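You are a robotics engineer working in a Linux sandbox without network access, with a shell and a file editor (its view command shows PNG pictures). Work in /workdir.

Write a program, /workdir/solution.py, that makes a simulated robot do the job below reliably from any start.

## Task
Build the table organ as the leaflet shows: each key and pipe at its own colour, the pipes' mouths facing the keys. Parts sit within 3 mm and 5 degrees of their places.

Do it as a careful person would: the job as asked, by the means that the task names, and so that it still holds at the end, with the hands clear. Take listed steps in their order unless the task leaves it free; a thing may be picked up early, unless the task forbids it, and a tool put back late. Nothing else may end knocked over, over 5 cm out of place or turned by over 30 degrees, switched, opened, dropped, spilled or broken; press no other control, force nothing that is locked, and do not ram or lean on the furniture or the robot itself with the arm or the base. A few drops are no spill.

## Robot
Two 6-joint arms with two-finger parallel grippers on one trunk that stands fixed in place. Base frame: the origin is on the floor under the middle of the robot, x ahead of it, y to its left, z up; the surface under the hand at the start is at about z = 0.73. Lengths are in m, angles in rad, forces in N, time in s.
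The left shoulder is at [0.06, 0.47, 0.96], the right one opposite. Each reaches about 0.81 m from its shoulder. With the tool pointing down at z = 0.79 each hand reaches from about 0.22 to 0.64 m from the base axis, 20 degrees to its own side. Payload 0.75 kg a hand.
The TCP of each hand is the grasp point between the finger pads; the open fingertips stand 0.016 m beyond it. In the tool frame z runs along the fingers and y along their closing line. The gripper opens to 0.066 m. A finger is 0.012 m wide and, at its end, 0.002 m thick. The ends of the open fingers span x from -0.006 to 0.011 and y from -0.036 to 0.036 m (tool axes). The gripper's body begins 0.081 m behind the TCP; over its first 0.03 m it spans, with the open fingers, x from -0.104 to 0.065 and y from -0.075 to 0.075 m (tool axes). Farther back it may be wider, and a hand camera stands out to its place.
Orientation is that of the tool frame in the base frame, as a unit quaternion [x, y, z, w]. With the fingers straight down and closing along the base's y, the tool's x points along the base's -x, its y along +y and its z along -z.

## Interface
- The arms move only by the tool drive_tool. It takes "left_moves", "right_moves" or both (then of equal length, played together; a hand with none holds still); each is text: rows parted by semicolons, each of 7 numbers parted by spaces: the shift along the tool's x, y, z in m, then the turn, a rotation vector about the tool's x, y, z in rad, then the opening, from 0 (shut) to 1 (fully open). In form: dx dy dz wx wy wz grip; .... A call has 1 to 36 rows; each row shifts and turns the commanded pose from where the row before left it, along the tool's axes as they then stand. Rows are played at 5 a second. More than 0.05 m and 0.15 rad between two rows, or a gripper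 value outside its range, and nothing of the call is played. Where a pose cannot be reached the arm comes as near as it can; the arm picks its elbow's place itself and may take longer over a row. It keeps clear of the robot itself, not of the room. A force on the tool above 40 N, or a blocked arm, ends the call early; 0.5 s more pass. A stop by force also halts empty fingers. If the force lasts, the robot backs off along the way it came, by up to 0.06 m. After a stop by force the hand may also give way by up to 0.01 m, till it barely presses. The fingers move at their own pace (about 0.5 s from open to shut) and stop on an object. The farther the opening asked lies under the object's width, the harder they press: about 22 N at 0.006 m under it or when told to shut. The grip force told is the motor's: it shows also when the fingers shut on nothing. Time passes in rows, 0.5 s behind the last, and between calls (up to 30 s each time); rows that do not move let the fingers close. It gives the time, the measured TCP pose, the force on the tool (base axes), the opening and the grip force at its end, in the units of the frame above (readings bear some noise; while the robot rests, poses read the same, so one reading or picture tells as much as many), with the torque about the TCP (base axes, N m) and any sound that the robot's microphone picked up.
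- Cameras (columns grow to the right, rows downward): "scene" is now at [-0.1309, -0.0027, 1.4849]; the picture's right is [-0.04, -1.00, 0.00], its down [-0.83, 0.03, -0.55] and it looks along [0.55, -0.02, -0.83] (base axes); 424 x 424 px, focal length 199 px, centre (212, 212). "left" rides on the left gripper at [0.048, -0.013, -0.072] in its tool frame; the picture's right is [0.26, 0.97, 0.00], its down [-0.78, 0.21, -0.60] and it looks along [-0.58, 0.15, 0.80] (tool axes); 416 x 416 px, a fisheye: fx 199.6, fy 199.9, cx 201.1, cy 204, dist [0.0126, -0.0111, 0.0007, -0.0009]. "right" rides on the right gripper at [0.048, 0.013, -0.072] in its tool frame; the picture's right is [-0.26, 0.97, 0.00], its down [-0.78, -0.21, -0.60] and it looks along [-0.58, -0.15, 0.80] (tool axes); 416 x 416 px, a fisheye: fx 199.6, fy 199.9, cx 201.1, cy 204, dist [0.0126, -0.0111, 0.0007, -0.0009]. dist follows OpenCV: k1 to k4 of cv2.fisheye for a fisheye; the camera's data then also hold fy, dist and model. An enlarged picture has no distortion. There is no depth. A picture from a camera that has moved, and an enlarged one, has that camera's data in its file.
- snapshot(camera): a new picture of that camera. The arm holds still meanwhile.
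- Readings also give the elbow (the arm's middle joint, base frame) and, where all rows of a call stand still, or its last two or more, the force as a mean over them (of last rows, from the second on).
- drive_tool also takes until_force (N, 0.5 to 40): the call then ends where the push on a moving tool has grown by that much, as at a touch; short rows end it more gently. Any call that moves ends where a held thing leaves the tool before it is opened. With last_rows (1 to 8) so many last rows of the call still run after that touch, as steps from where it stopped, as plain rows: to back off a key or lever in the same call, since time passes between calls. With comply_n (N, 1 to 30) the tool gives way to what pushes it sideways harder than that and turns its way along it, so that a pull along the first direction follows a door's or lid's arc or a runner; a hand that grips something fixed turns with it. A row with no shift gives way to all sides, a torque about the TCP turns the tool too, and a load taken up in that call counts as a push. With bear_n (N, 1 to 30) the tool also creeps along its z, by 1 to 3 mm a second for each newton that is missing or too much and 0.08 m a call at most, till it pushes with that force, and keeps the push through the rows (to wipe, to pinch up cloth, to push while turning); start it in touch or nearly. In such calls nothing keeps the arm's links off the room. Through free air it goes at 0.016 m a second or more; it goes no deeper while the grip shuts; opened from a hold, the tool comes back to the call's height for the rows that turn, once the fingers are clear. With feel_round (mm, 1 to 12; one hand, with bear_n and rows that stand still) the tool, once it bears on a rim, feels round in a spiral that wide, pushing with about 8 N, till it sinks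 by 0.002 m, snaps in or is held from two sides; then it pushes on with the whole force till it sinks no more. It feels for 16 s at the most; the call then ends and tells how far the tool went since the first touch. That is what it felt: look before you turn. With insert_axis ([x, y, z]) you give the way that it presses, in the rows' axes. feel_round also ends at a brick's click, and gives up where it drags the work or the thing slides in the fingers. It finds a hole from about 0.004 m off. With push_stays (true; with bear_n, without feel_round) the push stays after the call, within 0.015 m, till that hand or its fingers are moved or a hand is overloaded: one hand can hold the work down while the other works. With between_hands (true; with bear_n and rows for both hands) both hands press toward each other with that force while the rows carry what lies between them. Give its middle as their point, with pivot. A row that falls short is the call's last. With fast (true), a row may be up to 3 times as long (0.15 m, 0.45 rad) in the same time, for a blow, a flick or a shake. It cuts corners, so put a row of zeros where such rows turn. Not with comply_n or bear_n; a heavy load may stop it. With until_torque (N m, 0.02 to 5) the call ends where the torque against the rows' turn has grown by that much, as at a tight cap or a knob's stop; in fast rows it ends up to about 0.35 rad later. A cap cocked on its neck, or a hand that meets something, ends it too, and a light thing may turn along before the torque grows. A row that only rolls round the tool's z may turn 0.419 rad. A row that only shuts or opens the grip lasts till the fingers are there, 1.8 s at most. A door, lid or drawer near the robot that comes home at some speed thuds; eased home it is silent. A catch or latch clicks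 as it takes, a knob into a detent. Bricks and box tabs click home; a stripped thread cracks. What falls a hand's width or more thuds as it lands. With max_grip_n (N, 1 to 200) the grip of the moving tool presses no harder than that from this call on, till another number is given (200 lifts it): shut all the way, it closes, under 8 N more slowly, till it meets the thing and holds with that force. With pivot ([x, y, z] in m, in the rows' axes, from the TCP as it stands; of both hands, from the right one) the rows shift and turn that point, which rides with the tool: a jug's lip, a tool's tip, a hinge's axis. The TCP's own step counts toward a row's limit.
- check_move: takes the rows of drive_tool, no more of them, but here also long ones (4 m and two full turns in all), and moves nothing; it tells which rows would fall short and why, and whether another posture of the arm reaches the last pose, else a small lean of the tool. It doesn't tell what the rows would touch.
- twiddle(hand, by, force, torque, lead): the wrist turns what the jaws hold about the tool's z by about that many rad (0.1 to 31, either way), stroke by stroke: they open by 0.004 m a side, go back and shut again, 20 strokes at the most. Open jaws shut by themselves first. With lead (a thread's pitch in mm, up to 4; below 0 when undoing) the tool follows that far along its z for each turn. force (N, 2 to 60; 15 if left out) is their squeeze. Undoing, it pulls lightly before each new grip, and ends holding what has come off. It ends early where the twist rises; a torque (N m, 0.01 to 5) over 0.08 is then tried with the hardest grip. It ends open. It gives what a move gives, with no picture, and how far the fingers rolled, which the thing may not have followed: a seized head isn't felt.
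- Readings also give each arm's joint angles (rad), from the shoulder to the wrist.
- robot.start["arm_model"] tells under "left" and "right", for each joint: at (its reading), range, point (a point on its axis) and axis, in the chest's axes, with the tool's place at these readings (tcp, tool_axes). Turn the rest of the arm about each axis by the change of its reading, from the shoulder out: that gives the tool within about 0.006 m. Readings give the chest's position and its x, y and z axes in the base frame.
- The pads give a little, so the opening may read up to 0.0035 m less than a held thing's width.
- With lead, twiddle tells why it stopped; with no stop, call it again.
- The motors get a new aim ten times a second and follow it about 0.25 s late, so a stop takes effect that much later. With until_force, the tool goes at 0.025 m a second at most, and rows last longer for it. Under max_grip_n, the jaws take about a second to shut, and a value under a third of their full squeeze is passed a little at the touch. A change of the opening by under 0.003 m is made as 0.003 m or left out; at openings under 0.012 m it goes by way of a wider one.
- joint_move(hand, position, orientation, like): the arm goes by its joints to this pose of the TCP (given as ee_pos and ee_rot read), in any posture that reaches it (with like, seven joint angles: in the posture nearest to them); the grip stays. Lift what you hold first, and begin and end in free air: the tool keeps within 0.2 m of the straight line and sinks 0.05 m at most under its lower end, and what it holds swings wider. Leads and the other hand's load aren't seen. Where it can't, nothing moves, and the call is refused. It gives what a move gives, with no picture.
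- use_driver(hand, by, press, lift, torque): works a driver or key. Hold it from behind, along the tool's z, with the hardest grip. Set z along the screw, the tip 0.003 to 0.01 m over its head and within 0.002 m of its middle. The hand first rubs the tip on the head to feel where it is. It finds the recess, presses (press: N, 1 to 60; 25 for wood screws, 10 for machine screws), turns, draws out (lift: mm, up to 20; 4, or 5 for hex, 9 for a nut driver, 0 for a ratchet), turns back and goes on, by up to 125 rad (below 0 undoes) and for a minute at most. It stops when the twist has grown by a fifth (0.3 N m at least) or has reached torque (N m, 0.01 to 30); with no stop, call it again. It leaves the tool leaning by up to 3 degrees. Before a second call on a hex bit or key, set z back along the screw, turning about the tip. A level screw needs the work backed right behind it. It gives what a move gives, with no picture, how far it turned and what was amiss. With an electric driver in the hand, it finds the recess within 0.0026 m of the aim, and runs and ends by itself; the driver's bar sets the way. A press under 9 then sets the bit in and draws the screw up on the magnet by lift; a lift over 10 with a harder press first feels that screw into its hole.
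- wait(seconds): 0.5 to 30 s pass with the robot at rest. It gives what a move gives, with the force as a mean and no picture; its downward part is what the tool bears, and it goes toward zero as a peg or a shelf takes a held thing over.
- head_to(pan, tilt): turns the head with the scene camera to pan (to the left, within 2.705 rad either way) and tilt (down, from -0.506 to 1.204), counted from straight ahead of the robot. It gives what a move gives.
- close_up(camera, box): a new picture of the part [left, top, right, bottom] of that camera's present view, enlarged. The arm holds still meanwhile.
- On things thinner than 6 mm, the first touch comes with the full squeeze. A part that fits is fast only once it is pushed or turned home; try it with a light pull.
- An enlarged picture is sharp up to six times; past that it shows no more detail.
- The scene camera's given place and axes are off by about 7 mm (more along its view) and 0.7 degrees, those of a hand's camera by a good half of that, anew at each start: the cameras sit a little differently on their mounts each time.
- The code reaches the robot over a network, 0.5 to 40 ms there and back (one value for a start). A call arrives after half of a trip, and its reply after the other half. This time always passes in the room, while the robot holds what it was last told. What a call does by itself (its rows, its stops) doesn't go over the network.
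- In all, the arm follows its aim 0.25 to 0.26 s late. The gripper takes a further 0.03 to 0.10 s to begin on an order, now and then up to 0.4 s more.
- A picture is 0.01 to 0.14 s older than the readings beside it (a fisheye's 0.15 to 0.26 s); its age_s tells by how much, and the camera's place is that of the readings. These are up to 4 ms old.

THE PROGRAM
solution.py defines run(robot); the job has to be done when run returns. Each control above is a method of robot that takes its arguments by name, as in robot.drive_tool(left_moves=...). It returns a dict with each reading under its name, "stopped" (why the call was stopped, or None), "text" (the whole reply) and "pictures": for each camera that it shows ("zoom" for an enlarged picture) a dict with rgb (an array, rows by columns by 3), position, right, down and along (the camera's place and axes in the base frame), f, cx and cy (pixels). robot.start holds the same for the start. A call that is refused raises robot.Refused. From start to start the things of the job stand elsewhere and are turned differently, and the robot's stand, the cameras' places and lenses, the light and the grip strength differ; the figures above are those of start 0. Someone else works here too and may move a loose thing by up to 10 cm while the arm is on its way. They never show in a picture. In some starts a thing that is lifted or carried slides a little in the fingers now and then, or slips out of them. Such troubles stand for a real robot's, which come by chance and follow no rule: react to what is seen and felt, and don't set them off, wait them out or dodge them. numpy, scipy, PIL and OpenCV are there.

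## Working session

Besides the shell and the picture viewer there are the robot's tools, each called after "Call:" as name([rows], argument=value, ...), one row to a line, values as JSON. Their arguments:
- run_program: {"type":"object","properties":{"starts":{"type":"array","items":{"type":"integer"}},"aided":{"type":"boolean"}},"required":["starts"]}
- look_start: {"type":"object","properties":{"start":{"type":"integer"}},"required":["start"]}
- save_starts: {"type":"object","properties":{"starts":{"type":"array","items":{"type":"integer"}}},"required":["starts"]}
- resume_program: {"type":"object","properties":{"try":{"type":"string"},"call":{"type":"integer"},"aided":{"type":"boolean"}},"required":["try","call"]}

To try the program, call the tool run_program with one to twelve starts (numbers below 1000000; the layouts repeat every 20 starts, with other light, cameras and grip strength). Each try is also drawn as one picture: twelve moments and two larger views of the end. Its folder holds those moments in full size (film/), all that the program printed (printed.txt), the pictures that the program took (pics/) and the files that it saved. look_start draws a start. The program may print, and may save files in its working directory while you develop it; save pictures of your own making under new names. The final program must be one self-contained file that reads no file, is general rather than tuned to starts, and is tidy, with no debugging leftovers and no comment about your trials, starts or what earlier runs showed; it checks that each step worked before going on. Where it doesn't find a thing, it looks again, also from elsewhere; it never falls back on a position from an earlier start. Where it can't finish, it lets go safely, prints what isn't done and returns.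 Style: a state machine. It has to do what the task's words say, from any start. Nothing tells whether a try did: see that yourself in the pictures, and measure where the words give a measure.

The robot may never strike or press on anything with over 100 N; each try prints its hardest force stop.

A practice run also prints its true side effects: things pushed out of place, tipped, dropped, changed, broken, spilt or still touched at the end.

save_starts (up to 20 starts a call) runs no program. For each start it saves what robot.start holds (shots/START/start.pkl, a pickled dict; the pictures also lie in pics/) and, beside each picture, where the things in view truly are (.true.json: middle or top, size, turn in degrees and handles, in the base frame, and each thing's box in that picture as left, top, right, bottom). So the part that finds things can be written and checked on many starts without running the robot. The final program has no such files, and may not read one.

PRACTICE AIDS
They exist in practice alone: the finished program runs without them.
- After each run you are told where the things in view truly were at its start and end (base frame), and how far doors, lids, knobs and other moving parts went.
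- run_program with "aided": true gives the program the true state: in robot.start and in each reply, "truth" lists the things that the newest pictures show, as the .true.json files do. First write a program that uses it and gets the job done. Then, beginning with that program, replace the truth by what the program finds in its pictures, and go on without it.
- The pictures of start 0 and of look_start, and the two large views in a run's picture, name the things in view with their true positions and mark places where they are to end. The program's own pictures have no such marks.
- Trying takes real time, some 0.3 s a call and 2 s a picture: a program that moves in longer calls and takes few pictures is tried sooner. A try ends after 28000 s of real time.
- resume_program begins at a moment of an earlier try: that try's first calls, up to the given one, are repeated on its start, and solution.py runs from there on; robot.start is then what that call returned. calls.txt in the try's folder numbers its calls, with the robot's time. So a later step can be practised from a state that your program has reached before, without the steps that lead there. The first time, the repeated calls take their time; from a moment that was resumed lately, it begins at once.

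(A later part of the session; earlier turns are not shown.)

```bash
cd /workdir && cat parts/40_arm.py parts/80_job.py
```

```text
# ---------------------------------------------------------------- moving an arm

READING_STEP = 2 * np.pi / 4096
FRICTION = np.array([1.5, 1.1, 2.0, 3.0, 6.0, 3.0]) * 1e-3
FRICTION_PER_LOAD = np.array([0, 1.7, 1.6, 0, 0, 0]) * 1e-3
SAG_PER_LOAD = np.array([0, 2.95, 1.8, 0, 5.0, 0]) * 1e-3
LONGEST_MOVE = np.array([0.7, 0.7, 0.7, 1.0, 0.9, 1.8])
STRAIGHT_WRIST = 0.15
STRAIGHT_ELBOW = 0.25
FOLDED = (-0.6, 1.9, 0.0, 1.2, 0.0)


class Trouble(Exception):
    """A step didn't work."""


def allowed(q, margin=0.0):
    return bool((q > LOWEST - margin).all() and (q < HIGHEST + margin).all())


def partway(a, b, t):
    """Joint angles between two others, kept off the straight wrist, where a pose doesn't tell the two rolls apart."""
    q = a + (b - a) * t
    q[4] = np.copysign(max(abs(q[4]), STRAIGHT_WRIST), q[4])
    return q


def gravity_load(side, q):
    """Rough torques (N m) that the arm's weight puts on its joints."""
    shoulder, (elbow, wrist, T) = shoulder_of(side), chain(side, q)
    across, forearm = Rz(SIDES[side] * q[0]) @ Y, (wrist - elbow) / FOREARM
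    roll = SIDES[side] * forearm
    pitch = Rotation.from_rotvec(q[3] * roll).apply(across)
    joints = ((shoulder, Z), (shoulder, across), (elbow, across), (wrist, roll), (wrist, pitch), (wrist, SIDES[side] * T[:3, 2]))
    weights = ((1, 10, (shoulder + elbow) / 2), (2, 8, (elbow + wrist) / 2), (5, 9, apply(T, (-0.02, 0, -0.12))))
    return np.array([sum(w * np.cross(axis, Z) @ (centre - point) for last, w, centre in weights if j <= last)
                     for j, (point, axis) in enumerate(joints)])


def limb_box(a, b):
    return Boxes([pose(Rotation.align_vectors([b - a], [Z])[0].as_matrix(), (a + b) / 2)],
                 [(0.85 * LIMB_RADIUS, 0.85 * LIMB_RADIUS, np.linalg.norm(b - a) / 2)])


def arm_boxes(side, q, opening):
    elbow, wrist, T = chain(side, q)
    return (HAND_BODY + finger_boxes(opening)).moved(T) + limb_box(shoulder_of(side), elbow) + limb_box(elbow, wrist)


def arm_room(side, q, points, obstacles, limit):
    """The clearance of the forearm and of points that ride with the tool, also from each other."""
    elbow, wrist, T = chain(side, q)
    bones, along = np.linspace(elbow, wrist, 11), (wrist - elbow) / FOREARM
    outer = apply(T, points[points[:, 2] > -0.146]) - elbow
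    aside = np.linalg.norm(outer - np.clip(outer @ along, 0, FOREARM - 0.04)[:, None] * along, axis=1)
    return min(obstacles.clearance(apply(T, points), limit), obstacles.clearance(bones, limit + LIMB_RADIUS) - LIMB_RADIUS,
               3 * (aside.min() - LIMB_RADIUS))


class Arm:
    """One arm. Its joint angles q are the readings plus the calibrated offsets."""

    def __init__(self, robot, side):
        self.robot, self.side = robot, side
        self.mount = CAMERA_MOUNTS[side]
        self.offset, self.trim = np.zeros(6), np.zeros((2, 6))
        self.read = self.command = np.array(robot.start[side + "_joint angles"])[JOINTS] + READING_STEP / 2
        self.opening = self.width = robot.start[side + "_gripper_width"]
        self.way, self.settled = np.zeros(6), True
        self.part = self.grasp = self.planned = None
        self.learnt_at = self.read

    @property
    def q(self):
        return self.read + self.offset

    @property
    def T(self):
        return tool_at(self.side, self.q)

    def boxes(self):
        return arm_boxes(self.side, self.q, self.width)

    def points(self):
        """Points of the hand and of what it holds, in the tool frame."""
        load = [apply(inv(self.grasp), self.part.surface)] if self.part else []
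        return np.vstack([HAND_POINTS, finger_points(self.width)] + load)

    def note(self, reply):
        self.read = np.array(reply[self.side + "_joint angles"])[JOINTS] + READING_STEP / 2
        self.width = reply[self.side + "_gripper_width"]
        if self.part:
            self.part.T = self.T @ inv(self.grasp)

    def nearby(self, T, like):
        return [q for q in postures(self.side, T) if np.abs(q - like).max() < 1.3 and allowed(q, RESERVE)]

    def solve(self, T, like=None):
        """The joint angles for T that are nearest to like, or to the present ones."""
        like = self.q if like is None else like
        found = self.nearby(T, like)
        if not found:
            raise Trouble(f"the {self.side} arm can't reach there")
        return min(found, key=lambda q: np.abs(q - like).sum())

    def aim(self, q, way):
        """The command that brings the joints to rest at q when each arrives in its direction way."""
        load = gravity_load(self.side, q)
        lead = way * (FRICTION + FRICTION_PER_LOAD * np.abs(load)) - SAG_PER_LOAD * load
        command = q - self.offset + lead + self.trim[(way > 0).astype(int), range(6)]
        return np.clip(command, LOWEST - 1.3 * RESERVE, HIGHEST + 1.3 * RESERVE)

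    def move(self, q, way=None, splits=4):
        """One move by the joints, toward q. If it is refused, it is made in halves, and a short one as a row."""
        before = self.q
        way = np.where(q > before, 1.0, -1.0) if way is None else way
        command = self.aim(q, way)
        T = tool_at(self.side, command)
        try:
            reply = self.robot.joint_move(hand=self.side, position=T[:3, 3].tolist(), like=np.insert(command, 2, 0).tolist(),
                                          orientation=Rotation.from_matrix(T[:3, :3]).as_quat().tolist())
        except self.robot.Refused as refusal:
            if np.abs(q - before).max() < 0.15:
                self.drive([command])
            elif splits:
                self.move(partway(before, q, 0.5), splits=splits - 1)
                self.move(q, way, splits - 1)
            else:
                raise Trouble(f"a move of the {self.side} arm was refused: {refusal}")
        else:
            self.arrive(reply, command)
        self.way = way
        if np.abs(q - self.q).max() > 0.08:
            raise Trouble(f"the {self.side} arm fell short")

    def arrive(self, reply, command):
        self.note(reply)
        self.command, self.settled = self.read if reply["stopped"] else command, False
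        if reply["stopped"]:
            raise Trouble(f"the {self.side} arm was stopped: {reply['stopped']}")

    def unlock(self):
        """Frees an elbow that has passed through its straight posture, which only one long move does."""
        if self.q[2] < STRAIGHT_ELBOW:
            self.move(np.r_[self.q[0], FOLDED], splits=0)

    def settle(self):
        if not self.settled:
            self.note(self.robot.wait(seconds=0.5))
            self.settled = True

    def step(self, q, way=None):
        """Moves to q and comes to rest. What a joint misses by is learnt for its next move in that direction."""
        before = self.q
        self.move(q, way)
        self.settle()
        learn = np.flatnonzero(self.way * (self.q - before) > (3e-3 if way is None else -1e-3))
        gain = 0.5 if np.abs(q - self.learnt_at).max() < 0.1 else 0.8
        self.trim[(self.way[learn] > 0).astype(int), learn] += gain * (q - self.q)[learn]
        self.trim, self.learnt_at = np.clip(self.trim, -0.02, 0.02), q

    def follow(self, path):
        for q in path:
            start = self.q
            count = max(1, int(np.ceil(np.abs((q - start) / LONGEST_MOVE).max())))
            for k in range(1, count):
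                self.move(partway(start, q, k / count))
            self.move(q)

    def way_along(self, T, direction):
        """The direction in which each joint turns when the tool goes on from T in a direction."""
        q = self.solve(T)
        return np.where(q > self.solve(shift(*-0.005 * direction) @ T, q), 1.0, -1.0)

    def approach(self, T, direction, way):
        """Comes to T with every joint arriving in its direction way, which makes small corrections exact."""
        q = self.solve(T)
        behind = way * (q - self.q)
        if (behind < np.where(way == self.way, -0.4e-3, 2e-3)).any():
            self.move(self.solve(shift(*-0.004 * direction) @ T, q) - 4e-3 * way)
        self.step(q, way)

    def drive(self, commands):
        """Plays rows through the given joint commands."""
        poses = [tool_at(self.side, self.command)]
        for T in (tool_at(self.side, c) for c in commands):
            last, count = poses[-1], int(max(np.array(apart(poses[-1], T)) / (0.04, 0.12))) + 1
            poses += [between(last, T, k / count) for k in range(1, count + 1)]
        grip = min(self.opening / FULL_OPENING, 1)
        rows = [" ".join(f"{v:.6f}" for v in (*to_twist(inv(A) @ B), grip)) for A, B in zip(poses, poses[1:])]
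        self.arrive(self.robot.drive_tool(**{self.side + "_moves": "; ".join(rows)}), commands[-1])

    def glide(self, goal, pace=0.012, way=None):
        """A straight move of the tool to goal, by at most pace a row."""
        start, q = self.T, self.q
        distance, angle = apart(start, goal)
        count = int(np.clip(np.ceil(max(distance / pace, angle / 0.08)), 1, 30))
        path = [q] + [q := self.solve(between(start, goal, k / count), q) for k in range(1, count + 1)]
        ways = [np.where(b > a, 1.0, -1.0) if way is None else way for a, b in zip(path, path[1:])]
        self.way = ways[-1]
        self.drive([self.aim(q, w) for q, w in zip(path, ways[:1] + ways)])

    def feel_in(self):
        """Presses the held part down and feels round until it sinks."""
        reply = self.robot.drive_tool(**{self.side + "_moves": "0 0 0 0 0 0 0; 0 0 0 0 0 0 0"}, bear_n=10, feel_round=3,
                                      insert_axis=(-Z @ self.T[:3, :3]).tolist())
        self.note(reply)
        if reply["stopped"]:
            self.command = self.read
        self.drive([self.aim(self.solve(raised(self.T, -0.002)), self.way)] * 2)

    def grip(self, opening):
        self.opening = min(opening, FULL_OPENING)
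        self.drive([self.command] * 2)
# ---------------------------------------------------------------- the job

MOST_SETBACKS = 8
MOST_PULLS = 4
MOST_STATES = 1000
CLEAR_VIEW = 65


class Job:
    """The state machine. Each state does one step and returns the next state, or None at the end."""

    def __init__(self, robot):
        self.robot, self.worker = robot, Worker(robot)
        self.scene, self.planner = self.worker.scene, self.worker.planner
        self.part = self.placer = None
        self.lane, self.sought, self.inspected, self.pulls = Boxes(), set(), 0, 0
        self.setbacks = {part: 0 for part in self.scene.parts + [None]}

    @property
    def arm(self):
        """The arm that holds a part, or None."""
        return next((arm for arm in self.scene.arms if arm.part), None)

    def run(self):
        state = self.begin
        for _ in range(MOST_STATES):
            try:
                state = state()
            except (Trouble, self.robot.Refused, ValueError) as trouble:
                self.count(trouble)
                state = self.regain if isinstance(trouble, Astray) else self.recover
            if state is None or self.setbacks[None] >= MOST_SETBACKS:
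                break
        self.leave()

    def count(self, trouble):
        """Books a setback on the part at hand, or on the whole job once that part has been given up."""
        print(f"Setback: {trouble}.")
        if self.setbacks[self.part] > MOST_SETBACKS:
            self.part = None
        self.setbacks[self.part] += 1
        self.worker.shun()

    def open(self, thing):
        """Whether a thing hasn't been given up."""
        return self.setbacks.get(thing, 0) < MOST_SETBACKS

    def begin(self):
        self.scene.aim_head()
        return self.survey

    def survey(self):
        """Finds everything with the head's camera, the hands out of its way."""
        scene = self.scene
        for arm in scene.arms:
            self.worker.park(arm)
        view = scene.overview()
        scene.check(view)
        scene.search(view)
        if scene.chest.T is None:
            self.worker.look_around()
        if scene.chest.T is None:
            raise Trouble("the chest isn't to be seen")
        scene.mark_clutter(view)
        if not scene.calibrated:
            return self.calibrate
        if self.arm:
            return self.carry
        return self.look_around if any(thing is self.part or thing not in self.sought for thing in scene.missing()) else self.arrange

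    def calibrate(self):
        self.worker.calibrate()
        for thing in self.scene.loose()[1:]:
            thing.T = None
        return self.survey

    def look_around(self):
        self.sought = set(self.scene.missing())
        self.worker.look_around()
        return self.arrange

    def arrange(self):
        """Pulls the chest nearer if a place on it is out of reach, after laying aside what is in its way."""
        chest, self.lane = self.scene.chest, Boxes()
        slots_free = not any(part.kind == "bridge" for part in self.scene.riders(chest))
        pull = slots_free and self.pulls < MOST_PULLS and not self.planner.within_reach(chest.T) and self.planner.pull()
        if not pull or self.setbacks[None] > MOST_SETBACKS / 2:
            return self.choose
        self.part = None
        self.lane = sum((chest.shape.boxes.moved(between(pull[0].T, pull[1].T, t)) for t in (0.3, 0.6, 1.0)), Boxes())
        for blocker in self.planner.lying_in(self.lane):
            return self.clear_away(blocker)
        self.pulls += 1
        self.worker.pull_chest(*pull)
        return self.survey

    def clear_away(self, blocker):
        self.worker.pick(self.planner.aside_hold(blocker, self.lane), blocker)
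        return self.lay_aside

    def choose(self):
        """Takes up the next part in the leaflet's order. Each finished step of the leaflet is inspected first."""
        parts, self.worker.trying = self.scene.parts, None
        todo = [part for part in parts if part.seat is None and self.open(part)]
        self.part, step = (todo[0], todo[0].step) if todo else (None, parts[-1].step + 1)
        if step > self.inspected:
            return self.inspect
        self.inspected = step
        pipes = [part for part in todo if part.step == step and part.kind == "pipe"]
        if pipes and all(pipe.T is not None for pipe in pipes):
            self.part = next((pipe for pipe in pipes if pipe.handled), None) or self.planner.first_pipe(pipes)
        if self.part and self.part.T is None:
            raise Trouble(f"the {self.part.name} isn't to be seen")
        return self.part and self.fetch

    def fetch(self):
        scene = self.scene
        known = len(scene.missing())
        scene.check(scene.overview())
        if len(scene.missing()) > known:
            return self.survey
        blocker = self.planner.blocker(self.part)
        if blocker:
            self.lane = self.part.boxes().grown(0.04)
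            return self.clear_away(blocker)
        self.worker.pick(self.planner.first_hold(self.part), self.part)
        return self.carry

    def carry(self):
        """Sets the held part in its place, or passes it to the hand that can."""
        arm = self.arm
        if arm.part is not self.part or not self.open(self.part) or arm.planned.leans:
            return self.lay_aside
        plan = self.planner.next_holds(arm)
        if not plan:
            self.count(f"the {self.part.name} can't be taken to its place as it is held")
            return self.lay_aside
        if len(plan) == 2:
            self.worker.hand_over(*plan)
            return self.carry
        self.placer = arm
        self.worker.place(plan[0])
        return self.verify

    def verify(self):
        """Checks that the part that was let go sits in its place."""
        scene, part, arm = self.scene, self.part, self.placer
        D = self.worker.find_on_chest(scene.hand_view(arm), part)
        if D is None or not in_place(part, D) or part.unsure:
            self.worker.park(arm)
            D = self.worker.find_on_chest(scene.head_view(apply(scene.chest.T, ORGAN)), part)
        self.record(part, D)
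        return self.choose

    def record(self, part, D):
        part.T = None if D is None else self.scene.chest.T @ D
        part.seat = D if D is not None and in_place(part, D) else None
        if part.seat is None:
            raise Trouble(f"the {part.name} doesn't sit right")

    def recover(self):
        """After a setback: goes on with what is still in a hand, else looks at the table anew."""
        self.regain()
        return self.carry if self.arm else self.survey

    def regain(self):
        """Takes the hands clear, and looks at the table anew."""
        for arm in sorted(self.scene.arms, key=lambda a: a.part is not None):
            arm.settle()
            if arm.part and arm.width < EMPTY_GRIP:
                arm.part.T = arm.part = None
            arm.unlock()
            self.worker.withdraw(arm)
        return self.survey

    def lay_aside(self):
        """Puts down a part that is in the way, is held askew or won't go into its place."""
        self.worker.set_down(self.arm, self.lane)
        return self.survey

    def inspect(self):
        """Looks the organ over with the hands clear. A part that has come out of its place is taken up again."""
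        scene, worker = self.scene, self.worker
        for arm in scene.arms:
            worker.park(arm)
        view = scene.head_view(apply(scene.chest.T, ORGAN))
        seated = [part for part in scene.parts if part.seat is not None]
        free = [part for part in seated if self.open(part) and not any(other.locks(part) for other in seated)]
        seen = [(part, worker.find_on_chest(view, part), scene.showing(view, part)) for part in free if scene.in_sight(view, part)]
        for self.part, D, showing in seen:
            if D is None or not in_place(self.part, D):
                if D is None or showing < CLEAR_VIEW:
                    D = worker.find_on_chest(worker.near_view(self.part), self.part)
                self.record(self.part, D)
        self.inspected += 1
        return self.choose

    def leave(self):
        """Frees the hands as gently as may be, takes them clear and tells what isn't done."""
        for arm in self.scene.arms:
            try:
                if arm.part:
                    self.worker.let_down(arm)
                self.worker.park(arm)
            except (Trouble, self.robot.Refused) as trouble:
                print(f"Setback: {trouble}.")
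        undone = [part.name for part in self.scene.parts if part.seat is None]
        print("Not in place: " + ", ".join(undone) + "." if undone else "The organ is built.")


def run(robot):
    Job(robot).run()
```

```bash
cd /workdir && cat parts/50_scene.py; cat dev/debug.py dev/todo.py v2.sh
```

```text
# ---------------------------------------------------------------- what is where

HEAD_TILT = 0.9
DECK = Boxes.of(((-0.3, -0.7, 0.772), (0.176, 0.7, 0.835)))
DECK_SHADOW = 0.235
FIXTURES = Boxes.of(((-1, -2, 0), (2, 2, TABLE)), ((-0.2, -0.07, 0), (-0.06, 0.07, 1.38)), ((-0.22, -0.12, 1.38), (-0.03, 0.12, 1.6)),
                    ((-0.02, 0.39, 0), (0.13, 0.55, 0.96)), ((-0.02, -0.55, 0), (0.13, -0.39, 0.96)))
ANY_PIPE = Boxes.of(((-0.018, -0.018, 0), (0.018, 0.018, PIPE_HEIGHTS[0] * MM)))
ON_TABLE = spread((4, 4, 0.5), (0.3, 0.3, 3))
IN_HAND = spread((1.5, 0.6, 1.5), (0.45, 2.5, 0.45))
SLIPPED = spread((7, 1, 7), (0.7, 12, 0.7))
JUST_SEEN = spread(0.5, 0.1)
HAND_ERROR = spread(2.5, 0.6)
FIT_FLOOR = spread(0.12, 0.05)
ROUGHLY = spread((8, 8, 0.5), (0.3, 0.3, 8))
ASKEW = spread(7, 10)
WOODS = ("oak", "pine")
TWIN_DOUBT = 1.12, 6


class Astray(Trouble):
    """The chest has to be found anew."""


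def upright(cov, T):
    """A spread along the base's axes, expressed in the frame of a thing at T."""
    return carried(cov, pose(T[:3, :3]))


def grounded(view, thing, T):
    """If T is nearly a resting pose: that pose, on the camera's ray through the thing. A picture tells little about depth."""
    for rest in thing.rests + thing.falls:
        floor = T @ inv(rest.T)
        if tilt_of(floor) < 4 * DEG and abs(floor[2, 3] - TABLE) < 0.009:
            ray = apply(T, thing.surface.mean(0)) - view.T[:3, 3]
            return levelled(shift(*ray * (TABLE - floor[2, 3]) / ray[2]) @ floor, TABLE) @ rest.T
    return T


def likeliest(view, thing, groups):
    """The two poses of each group that agree best with a picture, the best first."""
    cover = DECK.moved(inv(view.T))
    scored = [sorted(((rough_score(view, thing.shape, inv(view.T) @ T, cover), T) for T in group), key=lambda g: -g[0]) for group in groups]
    return [T for score, T in sorted((g for group in scored for g in group[:2]), key=lambda g: -g[0]) if score > 0.12]


def guesses(view, rests, level, ignore):
    """For each patch of a thing's paint in the picture, the resting poses that put the thing there."""
    for rest in rests:
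        mark = apply(rest.T, rest.mark)
        for pixels in view.blobs(rest.paint, ignore[rest.paint in WOODS], 15 if rest.paint == "oak" else 1):
            points = view.on_level(pixels[::1 + len(pixels) // 600], level + mark[2])[:, :2]
            middle, (sizes, axes) = points.mean(0), np.linalg.eigh(np.cov(points.T))
            if not 0.5 < np.sqrt(12 * sizes[1]) / rest.length < 1.6 or np.linalg.norm(middle) > 1.1:
                continue
            if rest.axis is None:
                toward = view.T[:2, 3] - middle
                yaws = np.arctan2(toward[0], -toward[1]) + np.arange(-60, 61, 15) * DEG
            else:
                axis = rest.T[:3, :3] @ rest.axis
                yaws = np.arctan2(axes[1, 1], axes[0, 1]) - np.arctan2(axis[1], axis[0]) + np.array([0, np.pi])
            slips = [(-back, 0) for back in ((0, 4, 8, 12) if points[:, 0].min() < DECK_SHADOW else (0,))]
            if rest.paint == "oak":
                yaws, slips = yaws[0] + np.arange(-15, 16, 5) * DEG, list(product(range(-16, 33, 8), range(-20, 21, 10)))
            yield [flat(*middle + np.array(slip) * MM, level, yaw) @ shift(*-mark[:2]) @ rest.T for yaw in yaws for slip in slips]


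class Scene:
    """The robot's picture of the table, and the cameras that keep it true."""

    def __init__(self, robot):
        self.robot = robot
        self.arms = [Arm(robot, side) for side in SIDES]
        self.chest, self.stand, self.parts = make_chest(), make_stand(), make_parts()
        self.clutter = Boxes.of(((0.25, -0.7, TABLE), (0.9, 0.7, 0.96)))
        self.white = {name: white_of(picture["rgb"]) for name, picture in robot.start["pictures"].items()}
        self.head, self.head_error, self.calibrated = None, np.eye(4), False

    def fit_mount(self, arm, pictures):
        """Finds how a hand's camera sits from the fingers' silhouette, which is what is dark in all its pictures."""
        light = np.max([picture["rgb"] for picture in pictures], 0) / self.white[arm.side]
        view, T = View({**pictures[0], "rgb": np.interp(light, (0.42, 1), (0.22, 1))}, 1), inv(CAMERA_MOUNTS[arm.side])
        fit = locate(view, finger_outline(arm.width), T, carried(spread((2.3, 2.3, 5), 0.25), T), Boxes(), tries=4)
        if fit.share > 0.7:
            arm.mount = inv(fit.T)

    def fit_offsets(self, sights, head_sight=None):
        """Fits the joints' offsets, the head camera's error and the chest's pose to views of the chest."""
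        start = levelled(self.chest.T, TABLE + CHEST_HEIGHT * MM)
        prior = np.r_[np.tile((0.014, 0.018, 0.018, 0.035, 0.035, 0.035), 2), 0.005, 0.005, 0.008, [0.007] * 3, 0.03, 0.03, 0.05]

        def misfit(camera, chest, seen, cov):
            return np.linalg.solve(np.linalg.cholesky(cov + FIT_FLOOR), to_twist(inv(camera @ seen) @ chest))

        def residuals(x):
            chest, out = start @ flat(x[18], x[19], 0, x[20]), [x / prior]
            for arm, q, seen, cov in sights:
                camera = tool_at(arm.side, q + x[:12].reshape(2, 6)[self.arms.index(arm)]) @ arm.mount
                out.append(misfit(camera, chest, seen, cov + carried(spread(1.1, 0.3), seen)))
            if head_sight:
                out.append(misfit(head_sight[0] @ from_twist(x[12:18]), chest, *head_sight[1:]))
            return np.concatenate(out)

        x = np.zeros(21)
        for loss in ("linear", "soft_l1"):
            x = least_squares(residuals, x, x_scale=prior, loss=loss, f_scale=2.5, ftol=1e-4).x
        for arm, offset in zip(self.arms, x[:12].reshape(2, 6)):
            arm.offset = offset
        if head_sight:
            self.head_error, self.calibrated = from_twist(x[12:18]), True
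            self.chest.T = start @ flat(x[18], x[19], 0, x[20])

    def other(self, arm):
        return self.arms[arm is self.arms[0]]

    def by_distance(self, point):
        """The arms, the one nearer to a point first."""
        return sorted(self.arms, key=lambda arm: np.linalg.norm(point - shoulder_of(arm.side)))

    def solids(self, *but):
        """The boxes of all known things, both arms and the robot's deck."""
        return sum((t.boxes() for t in [self.chest, self.stand] + self.parts + self.arms if t not in but), DECK)

    def obstacles(self, *but):
        """Also the clutter and, while a pipe hasn't been found, the holes of the stand in which it may be."""
        unseen = any(p.kind == "pipe" and p.T is None and not p.handled for p in self.parts)
        hidden = [ANY_PIPE.moved(self.stand.T @ shift(*hole)) for hole in self.open_holes()] if unseen else []
        return sum(hidden, FIXTURES + self.clutter + self.solids(*but))

    def open_holes(self):
        """The holes of the stand in which no known pipe is."""
        known = [part.T[:3, 3] for part in self.parts if part.kind == "pipe" and part.T is not None]
        holes = STAND_HOLES if self.stand.T is not None else []
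        return [hole for hole in holes if all(np.linalg.norm(apply(self.stand.T, hole) - foot) > 0.025 for foot in known)]

    def put(self, thing, T):
        """Records a pose. What is seated on the chest goes with it."""
        thing.T = T
        for part in self.riders(thing):
            part.T = None if T is None else T @ part.seat

    def hand_view(self, arm):
        arm.settle()
        view = View(self.robot.snapshot(camera=arm.side)["pictures"][arm.side], self.white[arm.side])
        view.T, view.cov = arm.T @ arm.mount, HAND_ERROR
        return view

    def aim_head(self):
        self.robot.head_to(pan=0.0, tilt=HEAD_TILT)
        self.robot.wait(seconds=0.5)
        self.head = View(self.robot.snapshot(camera="scene")["pictures"]["scene"], self.white["scene"])

    def head_picture(self, box):
        for arm in self.arms:
            arm.settle()
        return self.robot.close_up(camera="scene", box=[int(v) for v in box])["pictures"]["zoom"]

    def from_head(self, picture):
        view = View(picture, self.white["scene"])
        view.T, view.cov = view.read @ self.head_error, spread(1.5, 0.15) if self.calibrated else view.cov
        return view

    def head_view(self, points):
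        """An enlarged picture of the head camera that shows the points."""
        uv = self.head.project(apply(inv(self.head.read @ self.head_error), points))
        size = int(np.clip(np.ptp(uv, axis=0).max() + 10, 70, 300))
        corner = np.clip((uv.min(0) + uv.max(0) - size) / 2, 0, self.head.image.shape[0] - size).astype(int)
        return self.from_head(self.head_picture([*corner, *corner + size]))

    def sight_chest(self, *more):
        """A view of the head camera that shows the chest and some more points, and the chest's fit in it."""
        view = self.head_view(np.vstack([apply(self.chest.T, self.chest.surface), *more]))
        fit = self.measure(view, self.chest, ON_TABLE)
        if not fit:
            raise Astray("the chest isn't where it was")
        return view, fit

    def overview(self):
        """The whole table in three enlarged pictures side by side."""
        size = min(int(0.64 * self.head.focal[0]), self.head.image.shape[1] // 3)
        left, top = np.round(self.head.centre - (1.5 * size, 0.48 * size))
        tiles = [self.head_picture([left + k * size, top, left + (k + 1) * size, top + size]) for k in range(3)]
        return self.from_head({**tiles[0], "rgb": np.hstack([tile["rgb"] for tile in tiles])})

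    def riders(self, thing):
        return [part for part in self.parts if part.seat is not None and thing is self.chest]

    def shape_of(self, thing):
        """The chest is seen with what is seated on it, and the pipe rack adds to its edges."""
        shape = thing.shape
        for part in self.riders(thing):
            shape = shape.joined(part.shape, part.seat, part.name == "pipe rack")
        return shape

    def cover(self, view, thing):
        """What else may hide a thing from a camera, in that camera's frame."""
        cover = self.solids(thing, *self.riders(thing)).moved(inv(view.T))
        return cover.only(cover.distances(np.zeros(3)) > 0.014)

    def measure(self, view, thing, cov, T=None, least=0.5, in_hand=False):
        """Fits a thing that is expected at T (else where it was last seen). The fit's pose is in the base frame."""
        seen_at = inv(view.T) @ (thing.T if T is None else T)
        cov = cov if in_hand else cov + carried(view.cov, seen_at)
        fit = locate(view, self.shape_of(thing), seen_at, cov, self.cover(view, thing))
        fit.T = view.T @ fit.T
        return fit if fit.share >= least and fit.found >= 20 else None

    def identify(self, view, thing, cov, in_hand=False):
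        """Takes an unsure thing to be turned as that twin which a view favours. Gives the turn."""
        turns = [np.eye(4)] + thing.twins
        if not thing.unsure or not thing.twins:
            return turns[0]
        fits = [self.measure(view, thing, carried(cov, turn), thing.T @ turn, in_hand=in_hand) for turn in turns]
        scores = [fit.score if fit else 0 for fit in fits]
        turn = turns[np.argmax([np.polyval(TWIN_DOUBT, scores[0])] + scores[1:])]
        thing.T = thing.T @ turn
        for arm in self.arms:
            if arm.part is thing:
                arm.grasp = inv(turn) @ arm.grasp
        return turn

    def showing(self, view, thing):
        """How many points of a thing's outline a camera should see."""
        line = Outline(view, self.shape_of(thing), inv(view.T) @ thing.T, self.cover(view, thing))
        return (line.inner != line.outer).sum()

    def in_sight(self, view, thing):
        return self.showing(view, thing) > 35

    def in_holes(self, view, thing):
        """For each hole of the stand over which a pipe's band or lip shows, the poses of that pipe in it."""
        rest = thing.rests[0]
        for hole in self.open_holes() if rest.axis is None else ():
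            poses = (flat(*apply(self.stand.T, hole), yaw) for yaw in np.arange(0, 360, 15) * DEG)
            yield [T for T in poses if (view.T[:3, 3] - T[:3, 3]) @ T[:3, 1] < 0.05
                   and any(view.shows(rest.paint, apply(T, mark), 0.012) for mark in (rest.mark, np.r_[rest.mark[:2], LIP_HEIGHT]))]

    def find(self, view, thing, fallen=False):
        """Searches a whole picture for a thing as it is laid out on the table, or else as it may have fallen."""
        robot = view.behind(DECK.grown(0.003) + self.arms[0].boxes() + self.arms[1].boxes())
        ignore = robot, robot | view.behind(sum((p.boxes() for p in self.parts if p.kind != "key"), Boxes()).grown(0.002))
        ways = [(self.in_holes(view, thing), ROUGHLY), (guesses(view, thing.rests, TABLE, ignore), ROUGHLY)]
        if fallen:
            ways += [(guesses(view, thing.falls, TABLE, ignore), ROUGHLY + spread(1, 2))]
            ways += [([[self.chest.T @ home for home in thing.homes]] if self.chest.T is not None else [], ASKEW)]
            ways += [(guesses(view, thing.rests + thing.falls, TABLE + level * MM, ignore), ASKEW) for level in (10, 40, CHEST_HEIGHT + 8)]
        best = None
        for groups, cov in ways:
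            for T in likeliest(view, thing, groups)[:4]:
                fit = self.measure(view, thing, upright(cov, T), T)
                if fit and (best is None or fit.share > best.share + 0.03):
                    best = fit
                if best and best.share > (0.88 if fallen else 0.75):
                    return best
        return best

    def loose(self):
        """The things that stand by themselves, in the order in which they hide each other."""
        parts = [p for p in self.parts if p.seat is None and all(arm.part is not p for arm in self.arms)]
        return [self.chest] + sorted(parts, key=lambda p: p.kind == "pipe" and p.surface[:, 2].max()) + [self.stand]

    def missing(self):
        return [thing for thing in self.loose() if thing.T is None]

    def check(self, view):
        """Forgets the poses of loose things that the view shows to be gone."""
        for thing in self.loose():
            if thing.T is not None and self.in_sight(view, thing):
                fit = self.measure(view, thing, upright(ON_TABLE, thing.T))
                self.put(thing, grounded(view, thing, fit.T) if fit else None)

    def search(self, view):
        """Looks for the things whose poses aren't known: twice, as one that is found helps to find the next."""
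        for thing in self.missing():
            fit = self.find(view, thing)
            if fit and fit.share > 0.75:
                self.discover(view, thing, fit)
        for thing in self.missing():
            fit = self.find(view, thing, fallen=thing.handled)
            if fit:
                self.discover(view, thing, fit)

    def discover(self, view, thing, fit):
        self.put(thing, grounded(view, thing, fit.T))
        thing.unsure = thing.handled

    def mark_clutter(self, view):
        """Whatever else shows at the back of the table (the leaflet, say) counts as a tall obstacle."""
        light = view.tones[..., 2]
        marked = (cv2.morphologyEx(light, cv2.MORPH_BLACKHAT, np.ones((7, 7))) > 0.13) | (np.abs(view.tones[..., 0]) > 0.25)
        marked &= ~view.behind(self.solids().grown(0.012))
        feet = view.on_level(np.argwhere(marked)[:, ::-1], TABLE)
        feet = feet[(feet[:, 0] > 0.5) & (feet[:, 0] < 0.85) & (np.abs(feet[:, 1]) < 0.6)]
        self.clutter = Boxes()
        for y in np.arange(-0.6, 0.6, 0.03):
            xs = np.sort(feet[(feet[:, 1] >= y) & (feet[:, 1] < y + 0.03), 0])
            if len(xs) > 12:
                self.clutter += Boxes.of(*[((xs[4] + back, y, TABLE), (xs[4] + 0.15, y + 0.03, TABLE + top))
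                                           for back, top in ((0, 0.08), (0.015, 0.16), (0.03, 0.26))])


# ======== development only
import pickle, time, traceback, os, warnings
warnings.filterwarnings("ignore",message="Gimbal")
np.set_printoptions(suppress=True,linewidth=220,precision=2)
DBG={'n':0,'moves':[],'truth':{},'fits':[],'calls':0,'t':0,'pic':0}
def _tw(t):
    n=t['name']; w=n.split(); T=flat(*t['centre'],t['yaw']*DEG)
    if 'chest' in n: return 'chest',T@shift(z=.027),t['tilt']
    if 'rail' in n: return 'key rail',T@shift(z=-.0185),t['tilt']
    if 'rack' in n: return 'pipe rack',T@shift(z=-.02),t['tilt']
    if w[-1]=='key': return w[0]+' key',T@shift(z=-.008),t['tilt']
    if w[-1]=='pipe' and w[0] in COLOURS: return w[0]+' pipe',T@shift(0,.0015,-PIPE_HEIGHTS[COLOURS.index(w[0])]/2e3),t['tilt']
    return n,T,t['tilt']
class Spy:
    def __init__(s,r): s.r=r; s.start=r.start; s.Refused=r.Refused
    def __getattr__(s,n):
        def f(**k):
            DBG['calls']+=1
            try: r=getattr(s.r,n)(**k)
            except s.Refused as e: print('  REFUSED',DBG['calls'],n,str(e)[:200]); DBG['calls']-=1; raise
            DBG['t']=r.get('t',DBG['t']); DBG['reply']=r
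            if r.get('pictures'): DBG['pic']=DBG['calls']
            if r.get('stopped'): print('  STOPPED',DBG['calls'],n,r['stopped'])
            if n in('joint_move','drive_tool') and any(w in r['text'].lower() for w in('thud','short','click','heard')): print('  TEXT',DBG['calls'],r['text'][:260].replace('\n',' '))
            if 'truth' in r: DBG['truth']={a:(b,c) for a,b,c in map(_tw,r['truth'])}
            return r
        return f
def _wrap(cls,name,after):
    old=getattr(cls,name)
    def new(*a,**k):
        r=old(*a,**k); after(r,*a,**k); return r
    setattr(cls,name,new)
_old_note=Arm.note
def _note(s,reply):
    b=s.read; r=_old_note(s,reply); DBG['moves'].append((s.side,s.command.copy(),b,s.read.copy(),s.part is not None,DBG['calls'],reply[s.side+'_contact_force'])); return r
Arm.note=_note
_old_locate=locate
def locate(view,shape,T,cov,cover,tries=2):
    f=_old_locate(view,shape,T,cov,cover,tries); DBG['last']=(T,cov,cover,f.T.copy(),f.share,f.found); return f
def _measured(r,scene,view,thing,*a,**k):
    T,cov,cover,Tf,share,found=DBG['last']
    DBG['fits'].append(dict(pic=DBG['pic'],name=thing.name,T0=T,cov=cov,cover=(cover.T.astype('f4'),cover.half.astype('f4')),T=Tf,share=share,found=found,cam=view.T,ok=r is not None,truth=DBG['truth'].get(thing.name),white=scene.white))
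    if r is None and DBG.get('loud') and found>=20 and share>.3: print('   nofit',DBG['pic'],thing.name,'%.2f'%share,found)
_wrap(Scene,'measure',_measured)
def _sighted(D,w,arm):
    p=arm.part; home=min(p.homes,key=lambda H:apart(H,D)[1]); m=(apply(D,p.feet)-apply(home,p.feet))*1e3; F=DBG['fits'][-4:]; tr=''
    if p.name in DBG['truth'] and 'chest' in DBG['truth']: tr='true %s'%((inv(DBG['truth']['chest'][0])@DBG['truth'][p.name][0]@inv(home))[:3,3]*0+(apply(inv(DBG['truth']['chest'][0])@DBG['truth'][p.name][0],p.feet.mean(0))-apply(home,p.feet.mean(0)))*1e3).round(0)
    print('   %d'%DBG['pic'],m[0].round(1),m[1].round(1),'rot',(to_twist(inv(home)@D)[3:]/DEG).round(1),' '.join('%.2f'%f['share'] for f in F),tr)
_wrap(Worker,'sight_over_chest',_sighted)
def _desc(h): 
    g=h.grasp.T; return '%s tip%s z%s x%s q%s gap%.0f cost%.2f'%(h.arm.side,(apply(g,FINGERTIP)*1e3).round(0),g[:3,2].round(1),g[:3,0].round(1),h.qs[0].round(1),h.gap*1e3,h.cost)
_wrap(Planner,'first_hold',lambda h,s,p:print('[%d %.0fs] %s:'%(DBG['calls'],DBG['t'],p.name),_desc(h)))
_wrap(Planner,'next_holds',lambda hs,s,a:print('  next [%d]'%DBG['calls'],' | '.join(_desc(h) for h in hs)))
_wrap(Planner,'pull',lambda r,s:r and print('pull [%d]'%DBG['calls'],_desc(r[0]),(r[1].T-r[0].T)[:2,3]*1e3))
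_wrap(Planner,'aside_hold',lambda h,s,p,k:print('aside [%d]'%DBG['calls'],p.name,_desc(h)))
_wrap(Worker,'set_down',lambda r,w,a,k:print('  set down [%d]'%DBG['calls'],a.T[:3,3]*1e3))
_wrap(Worker,'close_on',lambda r,w,h,p,*a:print('  closed [%d] w%.1f'%(DBG['calls'],h.arm.width*1e3),'off',(to_twist(inv(h.grasp.T)@r)/np.r_[[MM]*3,[DEG]*3]).round(1)))
_wrap(Worker,'calibrate',lambda r,w:print('calibrated [%d]'%DBG['calls'],[(a.offset*1e3).round(0) for a in w.scene.arms],[(to_twist(inv(CAMERA_MOUNTS[a.side])@a.mount)*1e3).round(1) for a in w.scene.arms],(to_twist(w.scene.head_error)*1e3).round(1),w.scene.chest.T[:2,3]*1e3,round(yaw_of(w.scene.chest.T)/DEG,1)))
def _verified(r,job):
    p=job.part; H=p.home_near(p.seat); print('  SEATED [%d]'%DBG['calls'],p.name,(to_twist(inv(H)@p.seat)/np.r_[[MM]*3,[DEG]*3]).round(1),'%.2f'%DBG['fits'][-1]['share'])
def _found(D,w,view,p):
    F=DBG['fits'][-2:]
    print('   onchest %d'%DBG['pic'],p.name,None if D is None else (to_twist(inv(p.home_near(D))@D)/np.r_[[MM]*3,[DEG]*3]).round(1),' '.join('%.2f/%d'%(f['share'],f['found']) for f in F),'' if D is not None and in_place(p,D) else 'BAD')
_wrap(Worker,'find_on_chest',_found)
_wrap(Job,'survey',lambda r,j:print('survey [%d] missing'%DBG['calls'],[t.name for t in j.scene.missing()],'chest',j.scene.chest.T[:2,3]*1e3,'%.1f'%(yaw_of(j.scene.chest.T)/DEG)))
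_wrap(Job,'look_around',lambda r,j:print('looked [%d] missing'%DBG['calls'],[t.name for t in j.scene.missing()]))
def _skip(r,j,robot):
    for i,p in enumerate(j.scene.parts):
        if i not in TODO: j.setbacks[p]=MOST_SETBACKS
_wrap(Job,'__init__',_skip)
_wrap(Job,'count',lambda r,j,t:isinstance(t,(Trouble,str)) or traceback.print_exc(file=__import__('sys').stdout))
_wrap(Scene,'identify',lambda r,sc,v,t,*a,**k:np.allclose(r,np.eye(4)) or print('  TWIN',DBG['pic'],t.name,(to_twist(r)[3:]/DEG).round(0),['%.2f/%d'%(f['share'],f['found']) for f in DBG['fits'][-4:]]))
_wrap(Scene,'discover',lambda r,sc,v,t,f:t.handled and print('  found',DBG['pic'],t.name,(t.T[:3,3]*1e3).round(0),(Rotation.from_matrix(t.T[:3,:3]).as_euler('ZXY')/DEG).round(0),'%.2f'%f.share))
TODO=range(18); MOST_SETBACKS=5
QUIET=True
_old_run=run
def run(robot):
    import sys,io
    t=time.time(); out=sys.stdout; DBG['loud']=1; sys.stdout=open('full.txt','w',buffering=1)
    try: _old_run(Spy(robot))
    except Exception: traceback.print_exc(file=__import__('sys').stdout)
    pickle.dump({k:DBG[k] for k in('moves','fits')},open('log.pkl','wb')); print('real %.0fs cpu %.0fs'%(time.time()-t,time.process_time()))
    sys.stdout.close(); sys.stdout=out; txt=open('full.txt').read().splitlines()
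    print('\n'.join([l[:150] for l in txt[:-3] if l.startswith(('Setback','Traceback'))][:12]+[l[:200] for l in txt[-2:-1]]))
TODO=range(18)
#!/bin/bash
# v2.sh RUN START: terse log
W=400 /workdir/v.sh $1 $2 | grep -vE "^ [0-9]+ \[|onchest.*[0-9] $" | sed -E 's/ q\[[^]]*\]//g; s/ cost/ c/g; s/tip//g; s/right \[/R[/g; s/left \[/L[/g; s/; the commanded pose.*//; s/ x\[[^]]* (-?)[0-9.]+\]/ x\1/g; s/gap/g/g; s/joint_move it found.*//; s/ off \[.*//' | cut -c1-${W:-130}
```

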